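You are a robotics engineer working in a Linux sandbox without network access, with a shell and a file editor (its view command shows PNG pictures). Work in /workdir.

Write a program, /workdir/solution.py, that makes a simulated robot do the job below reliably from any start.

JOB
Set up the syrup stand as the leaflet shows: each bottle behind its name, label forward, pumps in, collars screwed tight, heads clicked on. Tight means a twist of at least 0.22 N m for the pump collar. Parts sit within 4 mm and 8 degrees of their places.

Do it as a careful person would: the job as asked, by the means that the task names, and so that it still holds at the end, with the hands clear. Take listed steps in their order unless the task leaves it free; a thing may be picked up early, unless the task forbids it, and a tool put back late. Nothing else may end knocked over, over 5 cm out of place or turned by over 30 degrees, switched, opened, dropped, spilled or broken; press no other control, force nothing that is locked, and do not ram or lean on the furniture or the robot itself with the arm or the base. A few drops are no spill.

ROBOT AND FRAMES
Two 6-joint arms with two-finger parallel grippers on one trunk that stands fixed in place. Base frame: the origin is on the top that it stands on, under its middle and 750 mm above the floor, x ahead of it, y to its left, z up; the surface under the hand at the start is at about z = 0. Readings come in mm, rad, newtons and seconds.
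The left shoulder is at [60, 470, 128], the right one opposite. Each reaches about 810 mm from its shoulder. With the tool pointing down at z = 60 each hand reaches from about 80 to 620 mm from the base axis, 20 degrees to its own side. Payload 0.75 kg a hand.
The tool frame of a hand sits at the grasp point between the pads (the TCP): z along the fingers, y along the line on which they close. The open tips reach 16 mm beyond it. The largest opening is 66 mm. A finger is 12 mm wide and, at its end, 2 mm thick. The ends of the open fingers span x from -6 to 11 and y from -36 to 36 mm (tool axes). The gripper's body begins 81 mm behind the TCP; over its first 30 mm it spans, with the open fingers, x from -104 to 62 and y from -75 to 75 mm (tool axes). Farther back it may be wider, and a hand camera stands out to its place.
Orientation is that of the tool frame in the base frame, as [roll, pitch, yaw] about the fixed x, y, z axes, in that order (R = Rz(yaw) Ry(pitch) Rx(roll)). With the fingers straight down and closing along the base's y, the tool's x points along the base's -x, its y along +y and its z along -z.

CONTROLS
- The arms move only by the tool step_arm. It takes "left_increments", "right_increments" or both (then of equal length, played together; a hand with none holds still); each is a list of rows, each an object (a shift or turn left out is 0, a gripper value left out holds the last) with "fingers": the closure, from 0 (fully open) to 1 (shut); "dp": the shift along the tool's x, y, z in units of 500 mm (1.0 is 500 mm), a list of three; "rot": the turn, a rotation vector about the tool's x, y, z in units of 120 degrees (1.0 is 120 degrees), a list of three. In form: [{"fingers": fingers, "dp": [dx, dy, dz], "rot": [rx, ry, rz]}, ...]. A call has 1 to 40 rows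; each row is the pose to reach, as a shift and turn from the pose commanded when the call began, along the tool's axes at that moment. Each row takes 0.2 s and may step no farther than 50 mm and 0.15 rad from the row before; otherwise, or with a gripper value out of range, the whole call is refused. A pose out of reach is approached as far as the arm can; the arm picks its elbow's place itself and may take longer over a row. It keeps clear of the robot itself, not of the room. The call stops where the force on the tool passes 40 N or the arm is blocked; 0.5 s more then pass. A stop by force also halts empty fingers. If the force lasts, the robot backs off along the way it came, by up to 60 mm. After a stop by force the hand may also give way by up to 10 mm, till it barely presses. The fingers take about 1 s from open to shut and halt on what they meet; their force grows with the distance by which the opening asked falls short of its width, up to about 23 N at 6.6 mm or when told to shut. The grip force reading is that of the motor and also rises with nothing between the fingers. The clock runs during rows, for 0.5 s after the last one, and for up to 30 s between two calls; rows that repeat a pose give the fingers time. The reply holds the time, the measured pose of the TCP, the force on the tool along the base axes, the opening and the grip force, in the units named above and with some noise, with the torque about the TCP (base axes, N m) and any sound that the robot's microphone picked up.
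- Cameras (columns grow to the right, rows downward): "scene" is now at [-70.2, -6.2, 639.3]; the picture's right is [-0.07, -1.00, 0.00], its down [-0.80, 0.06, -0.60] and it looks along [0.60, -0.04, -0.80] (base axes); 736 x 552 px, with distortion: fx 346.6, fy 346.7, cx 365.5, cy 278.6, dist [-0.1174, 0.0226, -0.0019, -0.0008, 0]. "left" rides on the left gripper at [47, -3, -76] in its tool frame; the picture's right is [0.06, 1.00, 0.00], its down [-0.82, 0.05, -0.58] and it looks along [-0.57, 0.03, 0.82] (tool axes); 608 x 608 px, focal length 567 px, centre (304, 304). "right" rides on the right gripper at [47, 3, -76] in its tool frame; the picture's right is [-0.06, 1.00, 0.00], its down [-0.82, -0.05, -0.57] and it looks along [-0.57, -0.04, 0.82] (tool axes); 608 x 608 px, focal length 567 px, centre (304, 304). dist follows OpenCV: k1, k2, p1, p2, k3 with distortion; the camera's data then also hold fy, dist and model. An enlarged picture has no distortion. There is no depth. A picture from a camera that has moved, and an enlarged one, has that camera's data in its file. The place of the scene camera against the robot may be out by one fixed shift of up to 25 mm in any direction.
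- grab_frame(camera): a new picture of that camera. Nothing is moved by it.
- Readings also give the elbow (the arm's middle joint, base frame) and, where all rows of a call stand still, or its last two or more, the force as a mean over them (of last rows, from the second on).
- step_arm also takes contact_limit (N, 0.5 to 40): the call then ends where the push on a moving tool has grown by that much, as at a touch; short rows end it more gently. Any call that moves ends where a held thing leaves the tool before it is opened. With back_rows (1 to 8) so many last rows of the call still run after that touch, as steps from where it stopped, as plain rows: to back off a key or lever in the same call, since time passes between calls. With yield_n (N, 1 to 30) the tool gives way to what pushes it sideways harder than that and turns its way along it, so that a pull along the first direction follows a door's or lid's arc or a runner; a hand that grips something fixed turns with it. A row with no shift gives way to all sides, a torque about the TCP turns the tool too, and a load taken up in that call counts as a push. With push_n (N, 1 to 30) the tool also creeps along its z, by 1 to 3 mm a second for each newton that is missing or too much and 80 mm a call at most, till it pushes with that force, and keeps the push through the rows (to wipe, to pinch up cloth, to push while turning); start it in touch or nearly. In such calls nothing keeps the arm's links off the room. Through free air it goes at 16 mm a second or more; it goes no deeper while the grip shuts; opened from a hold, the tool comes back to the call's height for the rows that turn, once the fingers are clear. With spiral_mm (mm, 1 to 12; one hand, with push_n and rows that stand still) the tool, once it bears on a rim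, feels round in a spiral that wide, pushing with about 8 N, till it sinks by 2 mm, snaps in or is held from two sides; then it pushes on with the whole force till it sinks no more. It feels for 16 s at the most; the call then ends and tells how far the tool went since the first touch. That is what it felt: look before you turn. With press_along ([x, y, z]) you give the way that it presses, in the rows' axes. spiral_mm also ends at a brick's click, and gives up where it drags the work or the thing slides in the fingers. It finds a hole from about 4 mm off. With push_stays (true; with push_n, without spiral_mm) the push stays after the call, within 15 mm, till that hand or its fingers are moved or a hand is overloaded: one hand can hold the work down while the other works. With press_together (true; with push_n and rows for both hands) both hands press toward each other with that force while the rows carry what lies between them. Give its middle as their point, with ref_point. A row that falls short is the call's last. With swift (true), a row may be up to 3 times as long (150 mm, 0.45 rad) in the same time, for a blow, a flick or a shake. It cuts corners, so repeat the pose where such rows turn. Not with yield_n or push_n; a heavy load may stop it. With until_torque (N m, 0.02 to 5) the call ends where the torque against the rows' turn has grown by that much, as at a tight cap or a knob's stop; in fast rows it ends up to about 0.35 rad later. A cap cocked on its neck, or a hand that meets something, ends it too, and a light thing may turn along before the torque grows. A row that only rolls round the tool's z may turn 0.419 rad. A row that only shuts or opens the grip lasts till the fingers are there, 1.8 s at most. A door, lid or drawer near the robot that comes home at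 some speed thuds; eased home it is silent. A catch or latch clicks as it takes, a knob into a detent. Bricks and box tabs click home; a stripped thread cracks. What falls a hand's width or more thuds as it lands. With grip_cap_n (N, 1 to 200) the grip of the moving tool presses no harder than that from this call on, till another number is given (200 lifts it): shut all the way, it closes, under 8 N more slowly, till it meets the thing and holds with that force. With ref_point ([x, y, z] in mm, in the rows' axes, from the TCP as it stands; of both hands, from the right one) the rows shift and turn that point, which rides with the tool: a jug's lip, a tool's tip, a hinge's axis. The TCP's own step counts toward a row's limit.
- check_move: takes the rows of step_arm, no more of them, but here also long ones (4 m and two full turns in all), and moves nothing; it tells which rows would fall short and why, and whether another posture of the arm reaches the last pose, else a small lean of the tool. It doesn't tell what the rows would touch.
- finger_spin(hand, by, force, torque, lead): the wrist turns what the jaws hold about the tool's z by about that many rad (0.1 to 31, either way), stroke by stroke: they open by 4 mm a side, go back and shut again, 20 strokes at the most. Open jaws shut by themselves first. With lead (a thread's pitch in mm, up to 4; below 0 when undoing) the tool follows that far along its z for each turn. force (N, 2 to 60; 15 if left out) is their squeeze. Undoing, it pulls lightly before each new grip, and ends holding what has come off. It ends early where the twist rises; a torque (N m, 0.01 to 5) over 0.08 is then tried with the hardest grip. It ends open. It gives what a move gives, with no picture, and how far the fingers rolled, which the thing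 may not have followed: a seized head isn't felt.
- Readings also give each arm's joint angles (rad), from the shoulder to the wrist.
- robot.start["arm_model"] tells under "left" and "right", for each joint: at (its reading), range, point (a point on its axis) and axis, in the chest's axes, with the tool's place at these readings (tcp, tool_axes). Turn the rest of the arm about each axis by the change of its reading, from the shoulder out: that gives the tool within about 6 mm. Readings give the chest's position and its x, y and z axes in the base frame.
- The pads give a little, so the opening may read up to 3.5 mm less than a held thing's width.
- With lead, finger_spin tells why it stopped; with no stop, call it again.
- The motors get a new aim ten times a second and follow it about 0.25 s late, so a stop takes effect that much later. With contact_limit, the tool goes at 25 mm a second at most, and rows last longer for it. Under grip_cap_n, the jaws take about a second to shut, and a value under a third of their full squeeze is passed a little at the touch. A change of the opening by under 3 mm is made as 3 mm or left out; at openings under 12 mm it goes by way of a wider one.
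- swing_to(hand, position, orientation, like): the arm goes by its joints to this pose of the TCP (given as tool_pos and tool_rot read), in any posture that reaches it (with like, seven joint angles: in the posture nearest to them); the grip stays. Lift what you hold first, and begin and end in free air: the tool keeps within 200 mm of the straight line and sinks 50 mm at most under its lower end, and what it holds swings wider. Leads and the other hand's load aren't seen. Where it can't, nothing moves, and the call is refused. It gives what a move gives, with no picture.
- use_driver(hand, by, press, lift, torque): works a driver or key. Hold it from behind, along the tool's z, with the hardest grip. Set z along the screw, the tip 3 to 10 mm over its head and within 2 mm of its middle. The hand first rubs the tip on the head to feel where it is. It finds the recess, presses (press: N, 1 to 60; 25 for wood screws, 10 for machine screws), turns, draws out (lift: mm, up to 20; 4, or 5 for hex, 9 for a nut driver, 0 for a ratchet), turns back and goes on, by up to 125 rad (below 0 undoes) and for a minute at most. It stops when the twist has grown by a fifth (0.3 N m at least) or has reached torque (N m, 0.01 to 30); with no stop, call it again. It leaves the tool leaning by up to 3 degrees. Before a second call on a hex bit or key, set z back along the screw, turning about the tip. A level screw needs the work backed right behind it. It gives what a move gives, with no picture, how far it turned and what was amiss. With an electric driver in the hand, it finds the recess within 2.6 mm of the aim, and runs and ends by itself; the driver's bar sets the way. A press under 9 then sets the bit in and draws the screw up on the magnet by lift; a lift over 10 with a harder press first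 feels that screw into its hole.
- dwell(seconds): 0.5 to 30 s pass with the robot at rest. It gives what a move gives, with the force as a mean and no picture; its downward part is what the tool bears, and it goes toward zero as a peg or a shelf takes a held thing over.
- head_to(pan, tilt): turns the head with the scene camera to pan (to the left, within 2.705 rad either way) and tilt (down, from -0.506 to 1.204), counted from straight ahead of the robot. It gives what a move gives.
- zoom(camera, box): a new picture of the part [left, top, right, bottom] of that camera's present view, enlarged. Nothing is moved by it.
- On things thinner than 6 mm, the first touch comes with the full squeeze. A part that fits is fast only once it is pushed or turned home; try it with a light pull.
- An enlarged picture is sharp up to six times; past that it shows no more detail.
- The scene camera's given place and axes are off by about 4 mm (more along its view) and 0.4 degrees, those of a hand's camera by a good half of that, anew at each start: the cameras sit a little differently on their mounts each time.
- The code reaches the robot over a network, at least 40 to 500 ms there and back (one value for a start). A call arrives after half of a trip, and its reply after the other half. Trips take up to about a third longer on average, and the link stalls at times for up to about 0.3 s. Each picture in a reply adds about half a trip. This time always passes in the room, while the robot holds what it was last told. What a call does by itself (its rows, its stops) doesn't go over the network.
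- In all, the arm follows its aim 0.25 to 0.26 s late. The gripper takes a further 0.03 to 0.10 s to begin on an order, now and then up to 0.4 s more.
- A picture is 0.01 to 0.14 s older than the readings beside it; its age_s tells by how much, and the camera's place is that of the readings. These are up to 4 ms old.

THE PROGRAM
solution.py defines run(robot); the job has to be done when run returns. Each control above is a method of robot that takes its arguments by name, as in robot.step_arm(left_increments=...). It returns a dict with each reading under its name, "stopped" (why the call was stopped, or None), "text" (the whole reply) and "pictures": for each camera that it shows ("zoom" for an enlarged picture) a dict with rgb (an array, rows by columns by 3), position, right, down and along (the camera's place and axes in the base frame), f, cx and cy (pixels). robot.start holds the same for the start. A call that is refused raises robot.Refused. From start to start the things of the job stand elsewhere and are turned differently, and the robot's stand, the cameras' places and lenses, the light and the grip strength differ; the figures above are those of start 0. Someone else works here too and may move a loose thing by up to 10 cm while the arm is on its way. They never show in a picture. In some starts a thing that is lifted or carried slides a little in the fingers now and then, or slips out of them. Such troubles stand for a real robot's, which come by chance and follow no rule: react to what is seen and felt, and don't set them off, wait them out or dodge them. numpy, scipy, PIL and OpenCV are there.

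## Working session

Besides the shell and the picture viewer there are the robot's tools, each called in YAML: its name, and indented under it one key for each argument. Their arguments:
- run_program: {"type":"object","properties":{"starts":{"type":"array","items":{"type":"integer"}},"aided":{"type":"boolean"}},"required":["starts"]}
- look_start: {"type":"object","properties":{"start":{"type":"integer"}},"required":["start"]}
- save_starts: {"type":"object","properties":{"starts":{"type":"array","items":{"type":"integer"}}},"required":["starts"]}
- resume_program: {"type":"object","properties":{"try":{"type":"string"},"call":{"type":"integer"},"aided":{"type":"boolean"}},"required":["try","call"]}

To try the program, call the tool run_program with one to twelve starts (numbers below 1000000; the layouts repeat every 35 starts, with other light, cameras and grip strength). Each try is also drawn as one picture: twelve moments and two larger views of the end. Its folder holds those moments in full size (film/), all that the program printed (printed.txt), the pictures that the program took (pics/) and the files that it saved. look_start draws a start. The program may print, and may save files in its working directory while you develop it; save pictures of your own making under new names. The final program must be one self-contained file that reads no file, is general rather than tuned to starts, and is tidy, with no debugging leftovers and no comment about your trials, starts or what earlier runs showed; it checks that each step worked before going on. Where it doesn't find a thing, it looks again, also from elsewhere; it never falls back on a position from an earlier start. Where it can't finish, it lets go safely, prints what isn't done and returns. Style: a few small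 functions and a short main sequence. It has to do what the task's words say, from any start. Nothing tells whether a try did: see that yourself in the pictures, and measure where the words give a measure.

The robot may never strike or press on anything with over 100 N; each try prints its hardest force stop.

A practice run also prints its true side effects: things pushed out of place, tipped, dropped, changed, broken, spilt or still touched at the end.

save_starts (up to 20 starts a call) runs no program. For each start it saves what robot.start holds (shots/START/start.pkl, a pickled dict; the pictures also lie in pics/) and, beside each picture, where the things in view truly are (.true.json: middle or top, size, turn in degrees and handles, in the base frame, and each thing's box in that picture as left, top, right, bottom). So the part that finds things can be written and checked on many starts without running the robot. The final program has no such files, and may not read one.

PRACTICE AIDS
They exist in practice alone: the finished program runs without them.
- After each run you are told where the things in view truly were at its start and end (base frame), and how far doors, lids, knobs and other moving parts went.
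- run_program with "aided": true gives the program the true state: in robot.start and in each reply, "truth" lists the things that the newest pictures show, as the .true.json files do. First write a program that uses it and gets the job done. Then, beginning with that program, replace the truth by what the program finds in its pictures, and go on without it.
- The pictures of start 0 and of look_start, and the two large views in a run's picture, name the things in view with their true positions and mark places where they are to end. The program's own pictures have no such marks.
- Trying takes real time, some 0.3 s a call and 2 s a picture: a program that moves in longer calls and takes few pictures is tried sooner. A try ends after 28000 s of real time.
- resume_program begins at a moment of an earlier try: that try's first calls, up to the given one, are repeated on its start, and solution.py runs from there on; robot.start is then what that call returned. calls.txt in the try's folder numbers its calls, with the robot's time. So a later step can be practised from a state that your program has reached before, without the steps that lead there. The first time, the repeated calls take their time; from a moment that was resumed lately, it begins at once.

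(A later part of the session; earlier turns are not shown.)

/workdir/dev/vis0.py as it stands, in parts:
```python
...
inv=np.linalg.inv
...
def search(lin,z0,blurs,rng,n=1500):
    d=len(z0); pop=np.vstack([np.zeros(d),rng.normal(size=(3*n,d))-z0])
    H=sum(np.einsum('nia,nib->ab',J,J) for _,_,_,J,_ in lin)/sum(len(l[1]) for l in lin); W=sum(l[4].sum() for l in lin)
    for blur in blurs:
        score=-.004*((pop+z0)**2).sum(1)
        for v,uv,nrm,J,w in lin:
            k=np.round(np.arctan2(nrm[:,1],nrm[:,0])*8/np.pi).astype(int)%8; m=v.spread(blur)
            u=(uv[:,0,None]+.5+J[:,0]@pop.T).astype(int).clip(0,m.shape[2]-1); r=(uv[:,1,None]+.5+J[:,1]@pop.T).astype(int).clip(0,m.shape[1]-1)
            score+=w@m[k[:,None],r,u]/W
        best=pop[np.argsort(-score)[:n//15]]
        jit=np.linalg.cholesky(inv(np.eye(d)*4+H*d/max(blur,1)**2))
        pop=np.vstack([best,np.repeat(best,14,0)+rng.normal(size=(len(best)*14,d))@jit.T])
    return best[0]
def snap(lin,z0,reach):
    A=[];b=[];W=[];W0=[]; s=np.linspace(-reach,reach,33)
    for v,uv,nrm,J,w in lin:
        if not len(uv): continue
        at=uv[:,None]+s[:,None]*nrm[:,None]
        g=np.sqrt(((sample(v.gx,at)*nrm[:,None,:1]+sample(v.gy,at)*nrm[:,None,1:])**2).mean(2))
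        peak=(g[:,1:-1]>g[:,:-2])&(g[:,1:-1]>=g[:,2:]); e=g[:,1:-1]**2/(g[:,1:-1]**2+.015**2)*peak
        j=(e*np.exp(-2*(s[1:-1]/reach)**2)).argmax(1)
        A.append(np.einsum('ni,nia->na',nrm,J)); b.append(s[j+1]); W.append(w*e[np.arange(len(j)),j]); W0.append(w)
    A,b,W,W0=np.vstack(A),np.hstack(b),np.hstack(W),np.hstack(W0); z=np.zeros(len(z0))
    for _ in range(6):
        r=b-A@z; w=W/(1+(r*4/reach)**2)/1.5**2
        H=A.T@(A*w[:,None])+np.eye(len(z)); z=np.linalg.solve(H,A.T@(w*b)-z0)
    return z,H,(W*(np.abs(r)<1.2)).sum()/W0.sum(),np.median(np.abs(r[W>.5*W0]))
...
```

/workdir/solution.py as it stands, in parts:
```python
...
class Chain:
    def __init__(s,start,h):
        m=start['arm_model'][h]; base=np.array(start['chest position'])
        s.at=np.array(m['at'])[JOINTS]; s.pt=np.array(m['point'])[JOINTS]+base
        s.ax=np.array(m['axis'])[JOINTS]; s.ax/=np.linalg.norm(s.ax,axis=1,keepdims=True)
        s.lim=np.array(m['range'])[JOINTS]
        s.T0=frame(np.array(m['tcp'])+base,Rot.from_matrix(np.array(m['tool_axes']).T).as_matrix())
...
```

```bash
cd /workdir; sed 's/  */ /g' runs/008_start0/printed.txt | cut -c1-260
```

```text
swing q-qc [-0. 2. 1. 0. -1. -0.] right t 1.0 at [ 340. -406.4 279. ] err [ 0.2 0.2 -0.7] [-0.1 0.1 -0.1] F [1.6, 0.5, 3.7] M [0.02, -0.01, 0.0] open 66.0 0.1 stop None
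swing q-qc [-5. 8. 4. 2. 5. -1.] right t 2.9 at [ 251.1 -250.8 276.2] err [ 1.1 -0.8 -3.8] [-0.7 0.6 -0.3] F [1.8, 1.7, 2.7] M [-0.21, 0.14, 0.0] open 66.0 0.0 stop None
go q-qc [-7. 4. 19. 2. -7. -7.] right t 4.7 at [ 251.6 -151.9 273.2] err [ 1.6 -1.9 -6.8] [-0.7 0.5 0. ] F [-3.6, -5.2, -5.6] M [0.17, -0.14, 0.05] open 66.0 0.3 stop None
 dwell q-qc [-7. 7. 12. 2. -5. -5.] right t 6.7 at [ 251.8 -150.8 273.8] err [ 1.8 -0.8 -6.2] [-0.7 0.5 -0.1] F [-3.0, -7.6, -4.8] M [0.2, -0.15, 0.0] open 66.0 0.0 stop None
go q-qc [ 5. 20. 3. 2. 3. 8.] right t 8.3 at [ 247.9 -148.8 192. ] err [-2.1 1.2 -8. ] [-1.3 0.7 -0.1] F [3.8, 7.4, 2.5] M [-0.13, 0.1, -0.01] open 66.0 0.0 stop None
 dwell q-qc [ 5. 19. 5. 2. 1. 8.] right t 10.3 at [ 247.9 -148.6 191.7] err [-2.1 1.4 -8.3] [-1.1 0.7 -0.1] F [3.5, 6.2, 1.9] M [-0.2, 0.08, 0.04] open 66.0 0.1 stop None
go q-qc [ 5. 5. 14. 2. -3. 6.] right t 11.8 at [ 248.2 -149.4 273.5] err [-1.8 0.6 -6.5] [-0.8 0.6 -0.1] F [-3.6, -5.6, -5.6] M [0.16, -0.11, -0.04] open 66.0 0.0 stop None
 dwell q-qc [3. 7. 7. 2. 2. 6.] right t 13.8 at [ 248.4 -149.3 275.7] err [-1.6 0.7 -4.3] [-0.7 0.5 -0.1] F [-4.0, -6.2, -5.6] M [0.15, -0.13, -0.03] open 66.0 0.1 stop None
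go q-qc [-8. 6. 14. 2. 7. -7.] right t 15.8 at [301.3 -54.8 193.5] err [ 1.3 -4.8 -6.5] [-1.3 0.9 -0.1] F [-4.6, -9.3, -3.5] M [-0.24, 0.11, 0.02] open 66.0 0.1 stop None
 dwell q-qc [-8. 8. 9. 2. 7. -7.] right t 17.8 at [301.8 -53.8 194. ] err [ 1.8 -3.8 -6. ] [-1.1 0.7 -0.1] F [-5.0, -9.8, -2.8] M [-0.14, 0.07, 0.02] open 66.0 0.1 stop None
go q-qc [ -4. 36. -20. 2. 11. -2.] right t 19.6 at [ 253.4 -146.3 192.5] err [ 3.4 3.7 -7.5] [-1.4 0.9 -0.1] F [3.8, 7.2, 2.7] M [-0.19, 0.09, -0.02] open 66.0 0.0 stop None
 dwell q-qc [ -5. 33. -15. 2. 11. -4.] right t 21.6 at [ 252.9 -147.8 192.3] err [ 2.9 2.2 -7.7] [-1.4 0.9 -0.1] F [3.7, 8.4, 1.1] M [-0.17, 0.09, -0.01] open 66.0 0.1 stop None
go q-qc [ 1. 11. 7. 2. -0. 5.] right t 23.1 at [ 328.9 -150. 193.7] err [-1.1 0. -6.3] [-0.7 0.6 -0.2] F [-5.0, -5.9, -3.6] M [0.16, -0.16, -0.02] open 66.0 0.1 stop None
 dwell q-qc [ 1. 12. 5. 2. 1. 5.] right t 25.1 at [ 329.2 -149.6 193.9] err [-0.8 0.4 -6.1] [-0.7 0.6 -0.2] F [-6.2, -5.3, -3.1] M [0.15, -0.19, -0.01] open 66.0 0.1 stop None
go q-qc [-3. 17. 3. 3. 8. -2.] right t 27.1 at [ 199.8 -150.7 193.6] err [-0.2 -0.7 -6.4] [-1.3 0.8 0. ] F [3.7, 7.5, 2.1] M [-0.2, 0.04, -0.02] open 66.0 0.0 stop None
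 dwell q-qc [-3. 15. 6. 3. 8. 0.] right t 29.1 at [ 199.3 -151.7 193.6] err [-0.7 -1.7 -6.4] [-1.3 0.8 -0.1] F [3.4, 7.7, 2.3] M [-0.23, 0.06, 0.02] open 66.0 0.0 stop None
go q-qc [-1. 16. 13. 2. -3. -2.] right t 30.5 at [ 149.7 -151.3 191.3] err [-0.3 -1.3 -8.7] [-1.3 0.5 0. ] F [2.7, 8.2, 2.1] M [-0.24, 0.09, 0.0] open 66.0 0.0 stop None
 dwell q-qc [-1. 14. 15. 2. -3. -2.] right t 32.5 at [ 149.6 -151.7 191.1] err [-0.4 -1.7 -8.9] [-1.3 0.5 0. ] F [2.5, 8.7, 2.0] M [-0.22, 0.08, -0.01] open 66.0 0.2 stop None
go q-qc [-3. -6. 3. 2. 10. -2.] right t 34.3 at [ 150.1 -152.8 101.4] err [ 0.1 -2.8 1.4] [-0.4 0.2 -0.1] F [0.1, 1.4, 2.5] M [-0.16, 0.01, 0.02] open 66.0 0.1 stop None
 dwell q-qc [-3. -6. 5. 2. 9. -2.] right t 36.2 at [ 149.8 -153.3 100.8] err [-0.2 -3.3 0.8] [-0.4 0.2 -0.1] F [0.2, 0.8, 3.6] M [-0.23, 0.04, 0.0] open 66.0 0.1 stop None
go q-qc [-1. 14. 27. 2. -7. -2.] right t 38.0 at [ 149. -153.8 187.9] err [ -1. -3.8 -12.1] [-1.7 0.7 0. ] F [0.2, 1.0, -4.4] M [0.19, -0.02, 0.0] open 66.0 0.0 stop None
 dwell q-qc [-1. 12. 23. 2. -5. -2.] right t 40.0 at [ 149. -153.4 188.9] err [ -1. -3.4 -11.1] [-1.7 0.7 0. ] F [0.5, 0.9, -3.9] M [0.18, -0.03, 0.0] open 66.0 0.1 stop None
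go q-qc [-1. 7. 3. 1. -3. -1.] right t 42.0 at [ 150. -150.5 57. ] err [ 0. -0.5 -3. ] [-0.3 0.1 -0.1] F [0.3, 0.7, 3.3] M [-0.18, 0.03, 0.1] open 66.0 0.1 stop None
 dwell q-qc [-1. 8. 3. 1. -5. -1.] right t 44.0 at [ 150. -150.4 56.2] err [ 0. -0.4 -3.8] [-0.3 0.1 -0.1] F [0.5, 0.2, 2.9] M [-0.23, 0.02, 0.03] open 66.0 0.0 stop None
go q-qc [-1. 8. 6. 1. -8. -1.] right t 47.0 at [ 149.5 -151. 55.5] err [-0.5 -1. -4.5] [-0.4 0.2 -0.1] F [-0.1, 0.1, 2.3] M [-0.14, 0.0, 0.01] open 0.0 16.2 stop None
touch q-qc [ -1. -56. -18. 2. 81. -0.] right t 50.3 at [ 149.7 -151.7 12.5] err [-0.3 -1.7 22.5] [-0.4 0.2 -0.1] F [-0.2, -1.5, 0.0] M [0.24, -0.09, 0.02] open 0.0 16.4 stop stopped in row 12 (right hand): the force on the tool changed by as much as was asked;
 ["stopped in row 12 (right hand): the force on the tool changed by as much as was asked; the commanded pose now lies on the row's line, as far along as the tool got"]
 dwell q-qc [ -1. -56. -18. 2. 83. -0.] right t 52.3 at [ 149.6 -152. 12.5] err [-0.4 -2. 22.5] [-0.4 0.2 -0.1] F [0.0, -0.7, -0.1] M [0.23, -0.1, 0.07] open 0.0 16.0 stop None
up40 q-qc [ -1. -29. -21. 2. 81. -2.] right t 53.7 at [ 148.3 -155.3 44.9] err [-1.7 -5.3 14.9] [-1.6 0.6 -0.1] F [-0.9, -0.4, -5.2] M [0.19, -0.09, -0.01] open 0.0 16.0 stop None
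up20 q-qc [ 1. -23. -21. 2. 75. -2.] right t 54.9 at [ 148. -154.9 63. ] err [-2. -4.9 13. ] [-1.7 0.7 -0.1] F [-0.1, 1.0, -5.8] M [0.23, -0.06, 0.0] open 0.0 16.5 stop None
swing q-qc [-1. 0. 1. 2. 4. -2.] right t 56.1 at [ 149.5 -150.9 59.7] err [-0.5 -0.9 -0.3] [-0.2 0.2 -0.1] F [-0.6, 0.5, 3.8] M [-0.21, 0.09, 0.02] open 0.0 17.1 stop None
go q-qc [-1. -3. 4. 2. 4. -2.] right t 57.3 at [ 149.4 -151.9 30.3] err [-0.6 -1.9 0.3] [-0.2 0.2 -0.1] F [-0.1, 0.9, 4.0] M [-0.16, -0.01, -0.01] open 0.0 16.0 stop None
push q-qc [ -1. 36. 25. 2. -59. -4.] right t 60.5 at [ 149.9 -152. 12.5] err [ -0.1 -2. -17.5] [-0.1 0.2 -0. ] F [-0.6, -2.2, 9.3] M [-0.06, -0.02, 0.0] open 0.0 16.4 stop None
 dwell q-qc [ -1. 36. 25. 2. -59. -4.] right t 62.5 at [ 149.9 -152. 12.5] err [ -0.1 -2. -17.5] [-0.1 0.2 -0. ] F [-0.8, -2.4, 8.1] M [-0.02, -0.02, 0.03] open 0.0 16.7 stop None
up40 q-qc [ -3. 50. 44. 1. -61. -6.] right t 63.9 at [ 148.8 -157.2 42.6] err [ -1.2 -7.2 -27.4] [-1.7 0.6 0. ] F [-0.7, 0.2, -5.2] M [0.17, -0.03, -0.06] open 0.0 16.1 stop None
swing q-qc [-3. 24. 15. 1. -5. -2.] right t 65.1 at [ 149.5 -155.7 48.4] err [ -0.5 -5.7 -11.6] [-1.8 0.5 -0.1] F [0.4, -0.7, -5.9] M [0.27, -0.01, 0.0] open 0.0 16.4 stop None
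go q-qc [-1. 1. 0. 1. 6. -1.] right t 66.3 at [ 150.1 -151.4 29.5] err [ 0.1 -1.4 -0.5] [-0.4 0.1 -0.1] F [0.2, 1.1, 3.1] M [-0.19, 0.12, -0.03] open 0.0 16.6 stop None
press 20 q-qc [-1. 2. 2. 1. 2. -1.] right t 67.9 at [ 150. -151.6 18.6] err [ 0. -1.6 -1.4] [-0.4 0.1 -0.1] F [1.1, 0.5, 3.8] M [-0.23, 0.08, -0.01] open 0.0 16.3 stop None
press 15 q-qc [ 3. 2. -0. -1. 5. 4.] right t 69.5 at [ 149. -151.3 14.2] err [-1. -1.3 -0.8] [-0.4 0.1 -0.1] F [1.0, 1.6, 2.9] M [-0.23, 0.09, 0.01] open 0.0 15.8 stop None
press 10 q-qc [ 3. -7. -1. -1. 15. 4.] right t 71.1 at [ 148.9 -151. 12.6] err [-1.1 -1. 2.6] [-0.4 0.1 -0.1] F [0.3, -4.4, 17.8] M [-0.29, 0.05, -0.01] open 0.0 16.2 stop None
press 5 q-qc [ 3. -19. -6. -1. 29. 4.] right t 72.6 at [ 148.9 -151.1 12.6] err [-1.1 -1.1 7.6] [-0.3 0. -0.1] F [-3.1, -11.3, 36.6] M [-0.37, 0.09, -0.02] open 0.0 16.8 stop None
press 0 q-qc [ 3. -33. -9. 4. 39. -0.] right t 73.9 at [ 148.5 -149.9 12.6] err [-1.5 0.1 12.6] [ 0.1 0.2 -0. ] F [-0.2, 2.8, -0.5] M [0.01, -0.03, 0.02] open 0.0 0.1 stop stopped in row 2 (right hand): the force on the tool passed its limit at 58 N (the readi
 ['stops so far: 1, the hardest at 58 N', 'stopped in row 2 (right hand): the force on the tool passed its limit at 58 N (the readings are from after the stop); the commanded pose is now the measured one']
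press -5 q-qc [ 3. -45. -11. 4. 50. -0.] right t 75.5 at [ 148.9 -149.4 12.3] err [-1.1 0.6 17.3] [ 0.4 0.1 -0.1] F [-0.7, -0.1, 12.5] M [-0.31, 0.05, 0.01] open 0.4 1.5 stop None
 ['stops so far: 1, the hardest at 58 N']
press -10 q-qc [ 3. -58. -15. 6. 64. -0.] right t 77.1 at [ 148.6 -149. 12.2] err [-1.4 1. 22.2] [ 0.5 0. -0.1] F [-3.0, -8.9, 28.2] M [-0.38, 0.07, -0.01] open 1.6 3.7 stop None
 ['stops so far: 1, the hardest at 58 N']
press -15 q-qc [ 1. -74. -15. 11. 74. -1.] right t 78.5 at [ 148.4 -149.1 12.3] err [-1.6 0.9 27.3] [ 0.9 0.2 -0.3] F [0.0, -4.4, -1.5] M [0.22, 0.0, -0.06] open 2.4 0.1 stop stopped in row 3 (right hand): the force on the tool passed its limit at 47 N (the re
 ['stops so far: 2, the hardest at 58 N', 'stopped in row 3 (right hand): the force on the tool passed its limit at 47 N (the readings are from after the stop); the commanded pose is now the measured one']
go q-qc [ 3. -36. -30. 6. 73. 1.] right t 80.9 at [ 146.8 -153.6 119.8] err [-3.2 -3.6 19.8] [-0.4 0.5 0. ] F [0.4, 0.9, -4.8] M [0.24, -0.01, -0.01] open 66.0 0.0 stop None
 ['stops so far: 2, the hardest at 58 N']
```

```bash
cd /workdir; mkdir -p src; cat > src/a_geom.py <<'E'
import cv2
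import numpy as np
from numpy.linalg import inv, norm
from scipy.spatial import ConvexHull
from scipy.spatial.transform import Rotation


class Trouble(Exception):
    """A step did not work out."""


# ---------------------------------------------------------------- frames (mm, degrees)

def spin(v):
    return cv2.Rodrigues(np.asarray(v, float))[0]


def rotvec(R):
    return Rotation.from_matrix(R[:3, :3]).as_rotvec()


def frame(p=(0, 0, 0), R=np.eye(3)):
    T = np.eye(4)
    T[:3, :3], T[:3, 3] = R, p
    return T


def nudge(x):
    """Frame from a shift and a rotation vector."""
    return frame(x[:3], spin(np.radians(x[3:6])))


def upright(x=0, y=0, z=0, yaw=0):
    return nudge([x, y, z, 0, 0, yaw])


def raised(T, dz):
    return upright(z=dz) @ T


def apply(T, P):
    return np.asarray(P) @ T[:3, :3].T + T[:3, 3]


def yaw_of(T):
    return np.degrees(np.arctan2(T[1, 0], T[0, 0]))


def lean_of(T):
    return np.degrees(np.arccos(np.clip(T[2, 2], -1, 1)))


def wrap(angle):
    return (angle + 180) % 360 - 180


def hand_pose(p, yaw, tilt=0):
    """Tool pose whose camera looks towards `yaw`, with the fingers tilted that way by `tilt`."""
    return upright(*p, yaw) @ nudge([0, 0, 0, 0, 180 - tilt, 0])


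def spread_of(*sigmas):
    return np.diag(np.square(np.hstack(sigmas).astype(float)))
E
cat > src/b_shapes.py <<'E'


# ---------------------------------------------------------------- shapes

def box(x0, x1, y0, y1, z0, z1):
    return [(x, y, z) for x in (x0, x1) for y in (y0, y1) for z in (z0, z1)]


def lathe(*profile, n=36):
    a = np.arange(n) * 2 * np.pi / n
    return np.vstack([np.c_[r * np.cos(a), r * np.sin(a), np.full(n, z)] for r, z in profile])


class Shape:
    """A union of convex pieces, with sample points along their edges."""

    def __init__(self, *pieces, step=3.0):
        self.planes, rows = [], []
        for pts in pieces:
            pts = np.array(pts, float)
            hull = ConvexHull(pts)
            self.planes.append(np.unique(hull.equations.round(4), axis=0))
            for i, others in enumerate(hull.neighbors):
                for j in others[others > i]:
                    n1, n2 = hull.equations[[i, j], :3]
                    if n1 @ n2 < 0.99999:
                        a, b = pts[np.intersect1d(hull.simplices[i], hull.simplices[j])]
                        size = norm(b - a)
                        n = max(1, round(size / step))
                        rows += [np.r_[a + (b - a) * (k + 0.5) / n, (b - a) / size, n1, n2, size / n / step]
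                                 for k in range(n)]
        self.points, self.along, self.n1, self.n2, weight = np.split(np.array(rows), [3, 6, 9, 12], axis=1)
        self.weight = weight[:, 0]
        self.crease = (self.n1 * self.n2).sum(1) < 0.87

    def hides(self, P, eye):
        """Which of the points are hidden from `eye` by this shape."""
        hidden = np.zeros(len(P), bool)
        for planes in self.planes:
            start, rate = P @ planes[:, :3].T + planes[:, 3] + 0.15, (eye - P) @ planes[:, :3].T
            t = -start / np.where(np.abs(rate) < 1e-9, 1e-9, rate)
            enter, leave = np.where(rate <= -1e-9, t, 0).max(1), np.where(rate > -1e-9, t, 1).min(1)
            hidden |= np.maximum(enter, 0) < np.minimum(leave, 1)
        return hidden

    def outline(self, eye):
        """Indices of the edge points that show from `eye`."""
        front1, front2 = (((eye - self.points) * n).sum(1) > 0 for n in (self.n1, self.n2))
        i = np.flatnonzero((front1 != front2) | (front1 & self.crease))
        return i[~self.hides(self.points[i], eye)]

    def distance(self, P):
        """Lower bound of the distance from each point to the shape."""
        return np.min([(P @ planes[:, :3].T + planes[:, 3]).max(-1) for planes in self.planes], axis=0)


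def bar(x0, x1, y0, y1):
    return box(x0, x1, y0, y1, 10, 31) + box(x0 + 2, x1 - 2, y0 + 2, y1 - 2, 31, 34)


STAND = Shape(bar(26, 42, -128, 128), bar(-42, -26, -128, 128),
              *[bar(-26, 26, a, b) for a, b in ((-128, -111), (-59, -26), (26, 59), (111, 128))], step=4)
E
cat > src/c_fit.py <<'E'


# ---------------------------------------------------------------- fitting shapes to pictures

def sample(image, uv):
    return cv2.remap(image, np.float32(uv), None, cv2.INTER_LINEAR)


class View:
    """An undistorted picture with its camera and its edge maps."""

    def __init__(self, picture):
        self.rgb, self.f = picture["rgb"], picture["f"]
        self.centre = np.array([picture["cx"], picture["cy"]]) - 0.5
        axes = np.array([picture["right"], picture["down"], picture["along"]]).T
        self.pose = frame(picture["position"], Rotation.from_matrix(axes).as_matrix())
        level = np.log(cv2.GaussianBlur(np.float32(self.rgb), (0, 0), 0.8) + 15)
        self.gx, self.gy = cv2.Sobel(level, -1, 1, 0) / 8, cv2.Sobel(level, -1, 0, 1) / 8
        self.blockers, self.maps = [], {}

    def pixels(self, Q):
        """Pixels of points given in the camera's frame."""
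        return Q[..., :2] / np.maximum(Q[..., 2:], 1) * self.f + self.centre

    def shows(self, Q):
        """Which points, given in the camera's frame, are in the picture and not hidden."""
        uv = self.pixels(Q)
        ok = (uv > 3).all(-1) & (uv < np.array(self.rgb.shape[1::-1]) - 4).all(-1) & (Q[..., 2] > 20)
        for shape, T in self.blockers:
            M = inv(T) @ self.pose
            ok &= ~shape.hides(apply(M, Q), M[:3, 3])
        return ok

    def edges(self, blur):
        """Edge strength (0..1) for eight directions, widened by `blur` pixels."""
        if blur not in self.maps:
            if blur:
                disc = cv2.getStructuringElement(cv2.MORPH_ELLIPSE, (blur | 1, blur | 1))
                maps = [cv2.GaussianBlur(cv2.dilate(m, disc), (0, 0), 0.6 * blur) for m in self.edges(0)]
            else:
                g = [np.sqrt(np.square(self.gx * np.cos(a) + self.gy * np.sin(a)).mean(2))
                     for a in np.arange(8) * np.pi / 8]
                maps = [1 - 1 / (1 + np.square(np.maximum(g[k] - g[k - 4], 0) / 0.02)) for k in range(8)]
            self.maps[blur] = np.float32(maps)
            self.maps[blur][:, [0, -1]] = self.maps[blur][:, :, [0, -1]] = 0
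        return self.maps[blur]

    def edge_at(self, blur, u, v, normal):
        maps = self.edges(blur)
        way = np.round(np.arctan2(normal[..., 1], normal[..., 0]) * 8 / np.pi).astype(int) % 8
        return maps[way, (v + 0.5).astype(int).clip(0, maps.shape[1] - 1),
                    (u + 0.5).astype(int).clip(0, maps.shape[2] - 1)]


def linearise(shape, views, to_cameras, x, root):
    """Per view: outline pixels, their normals, their change with the whitened unknowns, and weights."""
    moved, out = [to_cameras(x + 1e-3 * column) for column in root.T], []
    for k, (view, M) in enumerate(zip(views, to_cameras(x))):
        i = shape.outline(inv(M)[:3, 3])
        i = i[view.shows(apply(M, shape.points[i]))]
        if len(i) > 5:
            P = shape.points[i]
            uv = view.pixels(apply(M, P))
            t = view.pixels(apply(M, P + shape.along[i])) - uv
            normal = np.c_[t[:, 1], -t[:, 0]] / (norm(t, axis=1, keepdims=True) + 1e-9)
            J = np.stack([(view.pixels(apply(m[k], P)) - uv) * 1e3 for m in moved], -1)
            out.append((view, uv, normal, J, shape.weight[i]))
    if not out:
        raise Trouble("a part is out of sight")
    return out


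def search(lines, z0, blurs, size=1500):
    """Coarse-to-fine random search for the step that lays the outline on edges."""
    rng, n = np.random.default_rng(0), len(z0)
    tries = np.vstack([np.zeros(n), 1.2 * rng.normal(size=(3 * size, n)) - z0])
    motion = sum(np.einsum("nia,nib->ab", J, J) / len(J) for _, _, _, J, _ in lines) / len(lines)
    total = sum(line[4].sum() for line in lines)
    for blur in blurs:
        score = -0.004 * np.square(tries + z0).sum(1)
        for view, uv, normal, J, weight in lines:
            u, v = (uv[:, k, None] + J[:, k] @ tries.T for k in (0, 1))
            score += weight @ view.edge_at(blur, u, v, normal[:, None]) / total
        best = tries[np.argsort(-score)[:size // 15]]
        jitter = np.linalg.cholesky(inv(4 * np.eye(n) + motion * min(n, 6) / max(blur, 1) ** 2))
        tries = np.vstack([best, np.repeat(best, 14, 0) + rng.normal(size=(14 * len(best), n)) @ jitter.T])
    return best[0]


def snap(lines, z0, reach):
    """Robust least-squares step onto the nearest edges; also its information and the outline's support."""
    s, rows = np.linspace(-reach, reach, 33), []
    for view, uv, normal, J, weight in lines:
        at = uv[:, None] + s[:, None] * normal[:, None]
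        g = np.square(sample(view.gx, at) * normal[:, None, :1] + sample(view.gy, at) * normal[:, None, 1:]).mean(2)
        peaks = (g > np.roll(g, 1, 1)) & (g >= np.roll(g, -1, 1)) & (np.abs(s) < reach)
        strength = peaks * g / (g + 0.015 ** 2)
        j = (strength * np.exp(-2 * (s / reach) ** 2)).argmax(1)
        rows.append(np.c_[s[j], weight, weight * strength[np.arange(len(j)), j], np.einsum("ni,nia->na", normal, J)])
    rows = np.vstack(rows)
    gap, weight, found, A, z = rows[:, 0], rows[:, 1], rows[:, 2], rows[:, 3:], np.zeros(len(z0))
    for _ in range(6):
        miss = gap - A @ z
        w = found / (1 + (4 * miss / reach) ** 2) / 1.5 ** 2
        info = A.T @ (A * w[:, None]) + np.eye(len(z))
        z = np.linalg.solve(info, A.T @ (w * gap) - z0)
    return z, info, found[np.abs(miss) < 0.6 * reach].sum() / weight.sum()


def fit(shape, views, to_cameras, x0, spread, blurs=(9, 9, 5, 5, 3, 3, 0, 0)):
    """Unknowns near x0 for which `to_cameras(x)` lays the shape on the views; their spread; the support (0..1)."""
    root, z = np.linalg.cholesky(spread), np.zeros(len(x0))
    for part in (blurs[:len(blurs) // 2], blurs[len(blurs) // 2:]):
        if part:
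            z += search(linearise(shape, views, to_cameras, x0 + root @ z, root), z, part)
    for reach in (4, 3, 2.5, 2):
        step, info, support = snap(linearise(shape, views, to_cameras, x0 + root @ z, root), z, reach)
        z += step
    return x0 + root @ z, root @ inv(info) @ root.T, support
E
cat > src/d_arm.py <<'E'


# ---------------------------------------------------------------- arms

JOINTS = [0, 1, 3, 4, 5, 6]
TURN_WEIGHT = np.array([1, 1, 1, 200, 200, 200.0])


class Arm:
    """One arm, moved in true poses: its readings are corrected by `error`, which is found by eye."""

    def __init__(self, robot, name):
        self.robot, self.name, self.side = robot, name, 1 if name == "left" else -1
        model, chest = robot.start["arm_model"][name], np.array(robot.start["chest position"])
        self.zero, self.limits = np.array(model["at"])[JOINTS], np.array(model["range"])[JOINTS]
        self.pivots = np.array(model["point"])[JOINTS] + chest
        self.axes = np.array([a / norm(a) for a in np.array(model["axis"])[JOINTS]])
        self.rest = frame(model["tcp"] + chest, Rotation.from_matrix(np.array(model["tool_axes"]).T).as_matrix())
        # joint offsets, camera mount, arm base
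        self.error = np.zeros(18)
        self.spread = spread_of([1.5, 1, 1, 4, 2, 1.5], [2] * 3, [0.3] * 3, [8] * 3, [0.3] * 3)
        # how far the command must lead each joint against friction, going down and going up
        self.lead = np.array([[-5, -24, -13, -6, -6, -5], [5, 2, 2, 2, 4, 5]]) / 1000
        self.read(robot.start)
        self.mount = inv(self.chain(self.q)[0]) @ View(robot.start["pictures"][name]).pose
        self.command, self.anchored = self.chain(self.q)[0], False

    def chain(self, q):
        """Tool pose, and joint axes and pivots, at these joint angles."""
        T, axes, pivots = np.eye(4), [], []
        for axis, pivot, angle in zip(self.axes, self.pivots, q - self.zero):
            axes.append(T[:3, :3] @ axis)
            pivots.append(apply(T, pivot))
            R = spin(axis * angle)
            T = T @ frame(pivot - R @ pivot, R)
        return T @ self.rest, np.array(axes), np.array(pivots)

    def unchain(self, T, q):
        """Joint angles near q for a tool pose, and how far they miss it."""
        for _ in range(40):
            S, axes, pivots = self.chain(q)
            miss = np.r_[T[:3, 3] - S[:3, 3], rotvec(T[:3, :3] @ S[:3, :3].T)] * TURN_WEIGHT
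            if norm(miss) < 0.02:
                break
            J = np.r_[np.cross(axes, S[:3, 3] - pivots).T, axes.T] * TURN_WEIGHT[:, None]
            step = np.linalg.solve(J.T @ J + 20 * np.eye(6), J.T @ miss)
            q = np.clip(q + step * min(1, 0.4 / np.abs(step).max()), *self.limits.T)
        return q, norm(miss)

    def tool(self, q=None, error=None):
        q, error = self.q if q is None else q, self.error if error is None else error
        base = frame(self.pivots[1]) @ nudge(error[12:]) @ frame(-self.pivots[1])
        return base @ self.chain(q + np.radians(error[:6]))[0]

    def camera(self, q=None, error=None):
        return self.tool(q, error) @ self.mount @ nudge((self.error if error is None else error)[6:12])

    def solve(self, T, q):
        """Joint readings near q at which the tool truly is at T, and how far they miss it."""
        base, offsets = frame(self.pivots[1]) @ nudge(self.error[12:]) @ frame(-self.pivots[1]), np.radians(self.error[:6])
        q, miss = self.unchain(inv(base) @ T, q + offsets)
        return q - offsets, miss

    def read(self, reply):
        value = lambda key: np.array(reply[f"{self.name}_{key}"], float)
        T = frame(value("tool_pos"), Rotation.from_euler("xyz", value("tool_rot")).as_matrix())
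        self.q = self.unchain(T, value("joint angles")[JOINTS])[0]
        self.reply, self.opening = reply, float(value("opening"))
        return reply

    def play(self, poses, fingers=None, **options):
        """Send commanded poses as rows."""
        rows = []
        for T in poses:
            D = inv(self.command) @ T
            rows.append({"dp": (D[:3, 3] / 500).tolist(), "rot": (rotvec(D) / np.radians(120)).tolist()})
            if fingers is not None:
                rows[-1]["fingers"] = fingers
        reply = self.read(self.robot.step_arm(**{self.name + "_increments": rows}, **options))
        self.command = poses[-1]
        if reply["stopped"] or "out of reach" in reply["text"]:
            self.lose_command()
        return reply

    def lose_command(self):
        self.command, self.anchored = self.chain(self.q + self.lead.mean(0))[0], False

    def anchor(self):
        """In free air: make the commanded pose known exactly."""
        if not self.anchored:
            T = self.command
            self.read(self.robot.swing_to(hand=self.name, position=T[:3, 3].tolist(), like=self.reply[self.name + "_joint angles"],
                                          orientation=Rotation.from_matrix(T[:3, :3]).as_euler("xyz").tolist()))
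            self.anchored = True

    def follow(self, path, hold=1, **options):
        """Go through joint readings, one a row, with each joint led by its friction."""
        poses, last, aim = [self.command], self.q, self.unchain(self.command, self.q)[0]
        lead, way = aim - self.q, np.zeros(6, int)
        for q in path:
            way = np.where(np.abs(q - last) > 4e-4, np.sign(q - last), way).astype(int)
            lead, last = np.where(way > 0, self.lead[1], np.where(way < 0, self.lead[0], lead)), q
            T, D = self.chain(q + lead)[0], inv(poses[-1]) @ self.chain(q + lead)[0]
            n = int(max(norm(D[:3, 3]) / 49, norm(rotvec(D)) / 0.148)) + 1
            poses += [poses[-1] @ frame(D[:3, 3] * k / n, spin(rotvec(D) * k / n)) for k in range(1, n + 1)]
        poses = poses[1:] + [poses[-1]] * hold
        for i in range(0, len(poses), 40):
            reply = self.play(poses[i:i + 40], **options)
            if self.command is not poses[min(i + 39, len(poses) - 1)]:
                return reply
        if not options.keys() - {"fingers"} and self.anchored:
            seen = np.clip(last + lead - self.q, self.lead.min(0) - 0.01, self.lead.max(0) + 0.01)
            self.lead = np.where([way < 0, way > 0], seen, self.lead)
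        return reply

    def line(self, T, step):
        """Joint readings along the straight line to T."""
        S, q, path = self.tool(), self.q, []
        turn = rotvec(inv(S) @ T)
        n = int(max(norm(T[:3, 3] - S[:3, 3]) / step, norm(turn) / 0.12)) + 1
        for k in range(1, n + 1):
            q, miss = self.solve(frame(S[:3, 3] + (T[:3, 3] - S[:3, 3]) * k / n, S[:3, :3] @ spin(turn * k / n)), q)
            if miss > 1:
                raise Trouble(f"the {self.name} arm cannot reach")
            path.append(q)
        return path

    def move(self, T, step=30, **options):
        return self.follow(self.line(T, step), **options)

    def settle(self, T, within=0.6, tries=6):
        """Creep up on T until the readings say that the tool is there."""
        for _ in range(tries):
            D = inv(self.tool()) @ T
            if max(norm(D[:3, 3]), 80 * norm(rotvec(D))) < within:
                break
            self.move(T, 8)

    def grip(self, opening, **options):
        """Set the fingers' opening; 0 shuts them on what is between."""
        return self.play([self.command] * 2, fingers=float(np.clip(1 - opening / 66, 0, 1)), **options)

    def look(self, box=None):
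        reply = self.robot.zoom(camera=self.name, box=box) if box else self.robot.grab_frame(camera=self.name)
        view = View(reply["pictures"]["zoom" if box else self.name])
        view.q = self.unchain(view.pose @ inv(self.mount), self.q)[0]
        view.pose = self.camera(view.q)
        return view
E
cat > dev/rec.py <<'E'


import pickle, time
np.set_printoptions(suppress=True, linewidth=200, precision=2)
class Rec:
    """dev: records all calls"""
    def __init__(s, robot):
        s.robot, s.start, s.Refused, s.log = robot, robot.start, robot.Refused, []
        s.last = None; s.n = 0
    def __getattr__(s, name):
        def call(**kw):
            s.n += 1
            r = getattr(s.robot, name)(**kw)
            s.log.append((name, kw, {k: v for k, v in r.items() if k != 'pictures'}, {c: {k: v for k, v in p.items() if k != 'rgb'} for c, p in r['pictures'].items()}))
            s.last = r
            extra = [l for l in r['text'].split('\n') if not l.startswith(('left_', 'right_', 'chest', 'head pan', 'clock', 'left joints', 'right joints', 'stops so far', 'taken')) and 'of its own' not in l]
            if extra and name != 'check_move': print('      [%d %s]' % (s.n, name), ' | '.join(extra)[:400])
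            return r
        return call
def overlay(v, items, s=1.5, im=None):
    if im is None: im = cv2.resize((255*(v.rgb/255.)**.6).astype(np.uint8), None, fx=s, fy=s, interpolation=cv2.INTER_CUBIC)
    for n, (shape, M) in enumerate(items):
        Q = apply(M, shape.points[shape.outline(inv(M)[:3, 3])])
        for a, b in v.pixels(Q[v.shows(Q)]):
            cv2.circle(im, (int(round(((a+.5)*s-.5)*16)), int(round(((b+.5)*s-.5)*16))), 10, [(255,255,0),(0,255,255),(255,0,255)][n % 3], -1, cv2.LINE_AA, 4)
    return im
E
cat > dev/e4.py <<'E'
def run(robot):
    robot=Rec(robot); OUT=[]
    arm=Arm(robot,'right'); arm.anchor()
    S=upright(263,-80)
    V=[]
    def to(T,q=None):
        arm.move(T,hold=3)
        D=inv(arm.tool())@T; print('  first',D[:3,3],np.degrees(rotvec(D)),'lead',(arm.lead*1000).round().ravel())
    for p,yaw,tilt in [([263,-220,200],90,0),([200,-130,200],0,0),([150,-200,190],45,0),([300,-300,250],110,25),([263,-80,220],90,-15),([330,-120,200],180,0)]:
        to(hand_pose(p,yaw,tilt)); v=arm.look(); V.append(v)
        arm.error,arm.spread,sup=fit(STAND,[v],lambda e:[inv(arm.camera(v.q,e))@S],arm.error,arm.spread+spread_of([.03]*6,[0]*12))
        print(sup,arm.error)
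    def shot(tag,T,boxes):
        to(T)
        for k in range(4):
            n=robot.n; arm.settle(T,tries=1); D=inv(arm.tool())@T
            if n==robot.n: break
            print('     settle',D[:3,3],np.degrees(rotvec(D)))
        v=arm.look(); OUT.append((tag,v.rgb,v.f,v.centre,v.pose,arm.tool(v.q),arm.opening))
        for P,half in boxes:
            u=v.pixels(apply(inv(v.pose),P)); Z=apply(inv(v.pose),P)[2]; h=max(half*v.f/Z,51)
            u=np.clip(u,h,608-h); w=arm.look([float(a) for a in np.r_[u-h,u+h]]); OUT.append((tag+'z',w.rgb,w.f,w.centre,w.pose,arm.tool(w.q),arm.opening))
    to(hand_pose([250,-250,250],90,0))
    shot('pump',hand_pose([330,-310,190],0,25),[([383,-310,140],30)])
    shot('pumpside',hand_pose([310,-310,110],0,45),[([383,-310,135],35),([383,-310,85],45)])
    to(hand_pose([280,-310,200],0,20))
    shot('head',hand_pose([165,-408,40],0,30),[([217,-418,10],42)])
    shot('headtop',hand_pose([217,-408,60],0,-25),[([217,-418,10],42)])
    to(hand_pose([200,-330,150],40,0))
    shot('collar',hand_pose([150,-290,35],90,30),[([150,-246,10],25)])
    shot('collartop',hand_pose([150,-246,60],90,-25),[([150,-246,10],25)])
    to(hand_pose([200,-200,200],70,0))
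    shot('bottle',hand_pose([172,-10,130],90,45),[([172,86,120],35)])
    for o in (40,20,0):
        arm.grip(o); v=arm.look(); OUT.append(('open%d'%o,v.rgb,v.f,v.centre,v.pose,arm.tool(v.q),arm.opening))
    arm.grip(66)
    to(hand_pose([200,-200,200],70,0))
    pickle.dump(OUT,open('out.pkl','wb'))
E
cat src/a_geom.py src/b_shapes.py src/c_fit.py src/d_arm.py dev/rec.py dev/e4.py > solution.py; python3 -c "import solution"
```

```text
(no output)
```

run_program:
  starts: [0]
  aided: true

```text
start 0: the program ran to its end; ended at 130 s after 75 calls; force stops 0; side effects: none; picture: runs/009_start0/film.png
truly, at the start (base frame, mm): vanilla syrup middle [267.0, 221.0, 66.0], turned -110.0 degrees; dip pump middle [383.0, -255.0, 82.0], turned -90.0 degrees; cherry syrup middle [363.0, 146.0, 66.0], turned -3.0 degrees; dip pump middle [383.0, -310.0, 82.0], turned -90.0 degrees; mint syrup middle [172.0, 86.0, 66.0], turned -109.0 degrees; dip pump middle [383.0, -365.0, 82.0], turned -90.0 degrees; pump collar middle [150.0, -246.0, 10.0], turned -127.0 degrees; pump head middle [63.0, -243.0, 10.0], turned -19.0 degrees; pump collar middle [245.0, -282.0, 10.0], turned -80.0 degrees; pump head middle [310.0, -262.0, 10.0], turned 27.0 degrees; pump collar middle [412.0, -139.0, 10.0], turned -57.0 degrees; pump head middle [217.0, -408.0, 10.0], turned -7.0 degrees; crank middle [391.0, 401.0, 19.0], turned -93.0 degrees; domed thumb nut middle [333.0, 470.0, 10.0], turned -90.0 degrees; mill case middle [313.0, 610.0, 53.0], turned -90.0 degrees; mill leaflet middle [567.0, 610.0, 133.0], turned -90.0 degrees
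truly, at the end (base frame, mm): vanilla syrup middle [267.0, 221.0, 66.0], turned -110.0 degrees; dip pump middle [383.0, -255.0, 82.0], turned -90.0 degrees; cherry syrup middle [363.0, 146.0, 66.0], turned -3.0 degrees; mint syrup middle [172.0, 86.0, 66.0], turned -109.0 degrees; dip pump middle [383.0, -365.0, 82.0], turned -90.0 degrees; pump collar middle [150.0, -246.0, 10.0], turned -127.0 degrees; pump head middle [63.0, -243.0, 10.0], turned -19.0 degrees; pump collar middle [245.0, -282.0, 10.0], turned -80.0 degrees; pump head middle [310.0, -262.0, 10.0], turned 27.0 degrees; pump collar middle [412.0, -139.0, 10.0], turned -57.0 degrees; pump head middle [217.0, -408.0, 10.0], turned -7.0 degrees; syrup stand middle [263.0, -80.0, 17.0], turned -90.0 degrees; crank middle [391.0, 401.0, 19.0], turned -93.0 degrees; domed thumb nut middle [333.0, 470.0, 10.0], turned -90.0 degrees; mill case middle [313.0, 610.0, 53.0], turned -90.0 degrees; mill leaflet middle [567.0, 610.0, 133.0], turned -90.0 degrees
-20.08  14.96] [2.79 1.36 3.52]
  first [  1.8   13.55 -14.38] [ 1.86 -1.66 -4.18] lead [ -2. -20.  -8.  -8.  -1.   1.   1.  -1.  -2.   2.  -5.   8.]
     settle [  1.37  14.56 -14.55] [ 1.76 -1.5  -4.34]
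     settle [  0.93  14.3  -14.19] [ 1.52 -1.44 -4.53]
     settle [  1.87  14.92 -13.21] [ 1.74 -1.02 -4.1 ]
     settle [  1.53  14.27 -13.71] [ 1.51 -1.18 -4.19]
  first [-6.02 14.54 -9.75] [ 0.95 -0.67 -4.6 ] lead [ -2. -20.  -8.  -8.  -1.   1.   1.  -1.  -2.   2.  -5.   8.]
      [46 step_arm] right hand out of reach, approached as far as the arm can: row 8 (row 8: the arm would meet the robot's body; short by 4.0 mm and 0.035 rad)
  first [-8.66 12.63 11.77] [ -2.17  -4.16 -12.3 ] lead [ -2. -20.  -8.  -8.  -1.   1.   1.  -1.  -2.   2.  -5.   8.]
      [47 step_arm] right hand out of reach, approached as far as the arm can: row 1 (row 1: the arm would meet the robot's body; short by 8.0 mm and 0.07 rad)
     settle [-7.95 11.42 11.41] [ -1.9   -3.77 -11.83]
      [48 step_arm] right hand out of reach, approached as far as the arm can: row 1 (row 1: the arm would meet the robot's body; short by 8.0 mm and 0.07 rad)
     settle [-8.26 11.25 11.3 ] [ -1.9   -3.83 -11.84]
      [49 step_arm] right hand out of reach, approached as far as the arm can: row 1 (row 1: the arm would meet the robot's body; short by 9.0 mm and 0.07 rad)
     settle [-8.46 11.2  11.16] [ -1.9   -3.84 -11.84]
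      [50 step_arm] right hand out of reach, approached as far as the arm can: row 1 (row 1: the arm would meet the robot's body; short by 8.0 mm and 0.07 rad)
     settle [-8.53 11.11 11.07] [ -1.9   -3.84 -11.84]
  first [ 2.41 -2.73 -4.57] [ 0.25 -0.01 -0.02] lead [ -2. -20.  -8.  -8.  -1.   1.   1.  -1.  -2.   2.  -5.   8.]
     settle [ 1.91 -1.76 -3.89] [-0.03 -0.12  0.11]
     settle [ 2.   -1.65 -3.63] [-0.03 -0.12  0.12]
     settle [ 2.09 -1.64 -3.35] [-0.05  0.    0.16]
     settle [ 2.61 -2.02 -3.41] [ 0.12 -0.05  0.26]
  first [-0.19 -2.96 -4.33] [ 0.46 -0.55 -0.27] lead [ -2. -20.  -8.  -8.  -1.   1.   1.  -1.  -2.   2.  -5.   8.]
  first [-4.49 -1.15 -6.22] [ 0.36 -0.76 -0.67] lead [ -2. -20.  -8.  -8.  -1.   1.   1.  -1.  -2.   2.  -5.   8.]
     settle [-5.92 -1.81 -6.39] [ 0.45 -0.63 -0.21]
     settle [-6.49 -1.97 -6.29] [ 0.38 -0.75 -0.29]
     settle [-5.58 -1.54 -6.16] [ 0.39 -0.63 -0.3 ]
     settle [-5.12 -0.21 -5.71] [-0.07 -0.41 -0.44]
  first [ 1.59  0.75 -5.07] [ 0.15 -0.33 -0.24] lead [ -2. -20.  -8.  -8.  -1.   1.   1.  -1.  -2.   2.  -5.   8.]
```

```bash
cd /workdir; sed 's/  */ /g' runs/009_start0/printed.txt | cut -c1-260
```

```text
 first [ 0.4 0.6 -0.8] [ 0.03 -0.29 0.62] lead [ -5. -24. -10. -6. -8. 4. 4. -3. 2. 2. 4. 5.]
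0.8494926340861224 [-1.11 -0.46 -0.12 5.34 -1.02 0.41 -0.03 -0.3 -0.16 -0.05 -0. 0.02 -0.08 -5.39 -1.05 0.06 0.01 -0.04]
 first [ 0.58 2.63 -1.93] [-0.38 0.11 -0.05] lead [ -5. -24. -20. -2. -8. 4. 6. -0. 2. 2. 6. 5.]
0.7976090676529406 [-1.15 -0.85 0.03 5.58 -0.76 0.35 -0.67 0.41 0.5 0.1 -0.13 -0.06 1.03 -4.91 -2.08 0.08 0.07 -0.05]
 first [1.4 0.28 1.05] [ 0.17 0.56 -0.29] lead [ -5. -21. -20. -2. -2. 1. 8. -0. 2. 2. 6. 5.]
0.8516568484171927 [-1.46 -0.15 -0.34 5.3 -1.14 -0. -1.01 1.29 0.94 0.1 -0.15 -0.08 -4.57 -6.64 0.19 0.21 0.27 -0.06]
 first [-1.29 3.13 1.39] [-0.14 -0.11 -0.13] lead [ -0. -21. -9. -2. -2. 2. 8. -9. 2. 4. 4. 5.]
0.8323929178766776 [-1.42 -0.21 -0.22 5.31 -1.25 0.02 -1.06 1.1 1.03 0.09 -0.14 -0.07 -4.12 -6.6 0.89 0.15 0.3 -0.06]
 first [ 2.14 -1.04 -0.36] [-0.19 -0.04 0.23] lead [ -0. -21. -3. 1. -2. 2. 3. -14. 2. 4. 4. 6.]
0.8914693125202501 [-1.46 -0.42 -0.34 5.32 -1.06 0.06 -0.87 1.09 0.85 0.1 -0.18 -0.1 -3.93 -6.13 -0.14 0.1 0.37 -0.06]
 first [ 1.13 1.28 -6.41] [ 0.65 0.53 -0.05] lead [ -4. -31. -3. 1. -1. -2. 3. -14. -2. 4. 4. 6.]
0.7820459230855307 [-1.48 -0.42 -0.33 5.34 -1.07 0.06 -1.03 1.26 0.74 0.11 -0.15 -0.08 -4.1 -6.07 -0.29 0.09 0.31 -0.06]
 first [-0.63 -0.95 4.04] [-0.58 0.6 -0.09] lead [ -6. -18. -3. 2. -1. -2. 3. -14. -1. 4. 5. 2.]
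 first [0.51 1.77 2.68] [ 0.24 0.32 -0.57] lead [ -2. -18. -3. 1. -1. -2. 3. -4. -3. 4. 5. -1.]
 settle [-0.68 0.89 0.92] [ 0.17 0.02 -0.11]
 settle [-1.35 -0.18 0.3 ] [ 0.1 -0.02 0.35]
 settle [-1.39 0.32 -2.43] [-0.4 -0.36 0.2 ]
 settle [-0.82 0.99 0.7 ] [-0.01 -0.05 -0.1 ]
 first [ 0.02 -0.01 -0.75] [-0.01 0.01 -0.09] lead [ -2. -13. -16. 2. -1. -1. 3. -3. -3. 2. 3. -2.]
 settle [-0.92 -1.03 0.21] [-0.04 0.09 -0.08]
 settle [-1.07 -0.93 0.21] [-0.04 0.09 -0.08]
 settle [-0.22 1.34 -0.26] [-0.32 -0.25 0.05]
 settle [ 1.4 -0.49 1.44] [ 0.52 -0.12 -0.22]
 first [1.79 0.77 1.85] [0.05 0.11 0.36] lead [ -2. -20. -8. -8. -1. 1. 1. -1. -2. 2. -5. 8.]
 [31 step_arm] right hand out of reach, approached as far as the arm can: row 8 (row 8: the arm would meet the robot's body; short by 25.0 mm and 0.035 rad)
 first [ 35.49 -20.48 15.42] [2.5 0.86 2.86] lead [ -2. -20. -8. -8. -1. 1. 1. -1. -2. 2. -5. 8.]
 [32 step_arm] right hand out of reach, approached as far as the arm can: row 1 (row 1: the arm would meet the robot's body; short by 6.0 mm and 0.017 rad)
 settle [ 35.33 -20.29 15.18] [2.74 1.14 3.24]
 [33 step_arm] right hand out of reach, approached as far as the arm can: row 1 (row 1: the arm would meet the robot's body; short by 6.0 mm and 0.017 rad)
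 settle [ 35.22 -20.19 15.07] [2.86 1.35 3.43]
 [34 step_arm] right hand out of reach, approached as far as the arm can: row 1 (row 1: the arm would meet the robot's body; short by 7.0 mm and 0.017 rad)
 settle [ 34.97 -20.18 15.09] [2.85 1.34 3.44]
 [35 step_arm] right hand out of reach, approached as far as the arm can: row 1 (row 1: the arm would meet the robot's body; short by 6.0 mm and 0.017 rad)
 settle [ 35.03 -20.08 14.96] [2.79 1.36 3.52]
 first [ 1.8 13.55 -14.38] [ 1.86 -1.66 -4.18] lead [ -2. -20. -8. -8. -1. 1. 1. -1. -2. 2. -5. 8.]
 settle [ 1.37 14.56 -14.55] [ 1.76 -1.5 -4.34]
 settle [ 0.93 14.3 -14.19] [ 1.52 -1.44 -4.53]
 settle [ 1.87 14.92 -13.21] [ 1.74 -1.02 -4.1 ]
 settle [ 1.53 14.27 -13.71] [ 1.51 -1.18 -4.19]
 first [-6.02 14.54 -9.75] [ 0.95 -0.67 -4.6 ] lead [ -2. -20. -8. -8. -1. 1. 1. -1. -2. 2. -5. 8.]
 [46 step_arm] right hand out of reach, approached as far as the arm can: row 8 (row 8: the arm would meet the robot's body; short by 4.0 mm and 0.035 rad)
 first [-8.66 12.63 11.77] [ -2.17 -4.16 -12.3 ] lead [ -2. -20. -8. -8. -1. 1. 1. -1. -2. 2. -5. 8.]
 [47 step_arm] right hand out of reach, approached as far as the arm can: row 1 (row 1: the arm would meet the robot's body; short by 8.0 mm and 0.07 rad)
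 settle [-7.95 11.42 11.41] [ -1.9 -3.77 -11.83]
 [48 step_arm] right hand out of reach, approached as far as the arm can: row 1 (row 1: the arm would meet the robot's body; short by 8.0 mm and 0.07 rad)
 settle [-8.26 11.25 11.3 ] [ -1.9 -3.83 -11.84]
 [49 step_arm] right hand out of reach, approached as far as the arm can: row 1 (row 1: the arm would meet the robot's body; short by 9.0 mm and 0.07 rad)
 settle [-8.46 11.2 11.16] [ -1.9 -3.84 -11.84]
 [50 step_arm] right hand out of reach, approached as far as the arm can: row 1 (row 1: the arm would meet the robot's body; short by 8.0 mm and 0.07 rad)
 settle [-8.53 11.11 11.07] [ -1.9 -3.84 -11.84]
 first [ 2.41 -2.73 -4.57] [ 0.25 -0.01 -0.02] lead [ -2. -20. -8. -8. -1. 1. 1. -1. -2. 2. -5. 8.]
 settle [ 1.91 -1.76 -3.89] [-0.03 -0.12 0.11]
 settle [ 2. -1.65 -3.63] [-0.03 -0.12 0.12]
 settle [ 2.09 -1.64 -3.35] [-0.05 0. 0.16]
 settle [ 2.61 -2.02 -3.41] [ 0.12 -0.05 0.26]
 first [-0.19 -2.96 -4.33] [ 0.46 -0.55 -0.27] lead [ -2. -20. -8. -8. -1. 1. 1. -1. -2. 2. -5. 8.]
 first [-4.49 -1.15 -6.22] [ 0.36 -0.76 -0.67] lead [ -2. -20. -8. -8. -1. 1. 1. -1. -2. 2. -5. 8.]
 settle [-5.92 -1.81 -6.39] [ 0.45 -0.63 -0.21]
 settle [-6.49 -1.97 -6.29] [ 0.38 -0.75 -0.29]
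 settle [-5.58 -1.54 -6.16] [ 0.39 -0.63 -0.3 ]
 settle [-5.12 -0.21 -5.71] [-0.07 -0.41 -0.44]
 first [ 1.59 0.75 -5.07] [ 0.15 -0.33 -0.24] lead [ -2. -20. -8. -8. -1. 1. 1. -1. -2. 2. -5. 8.]
```

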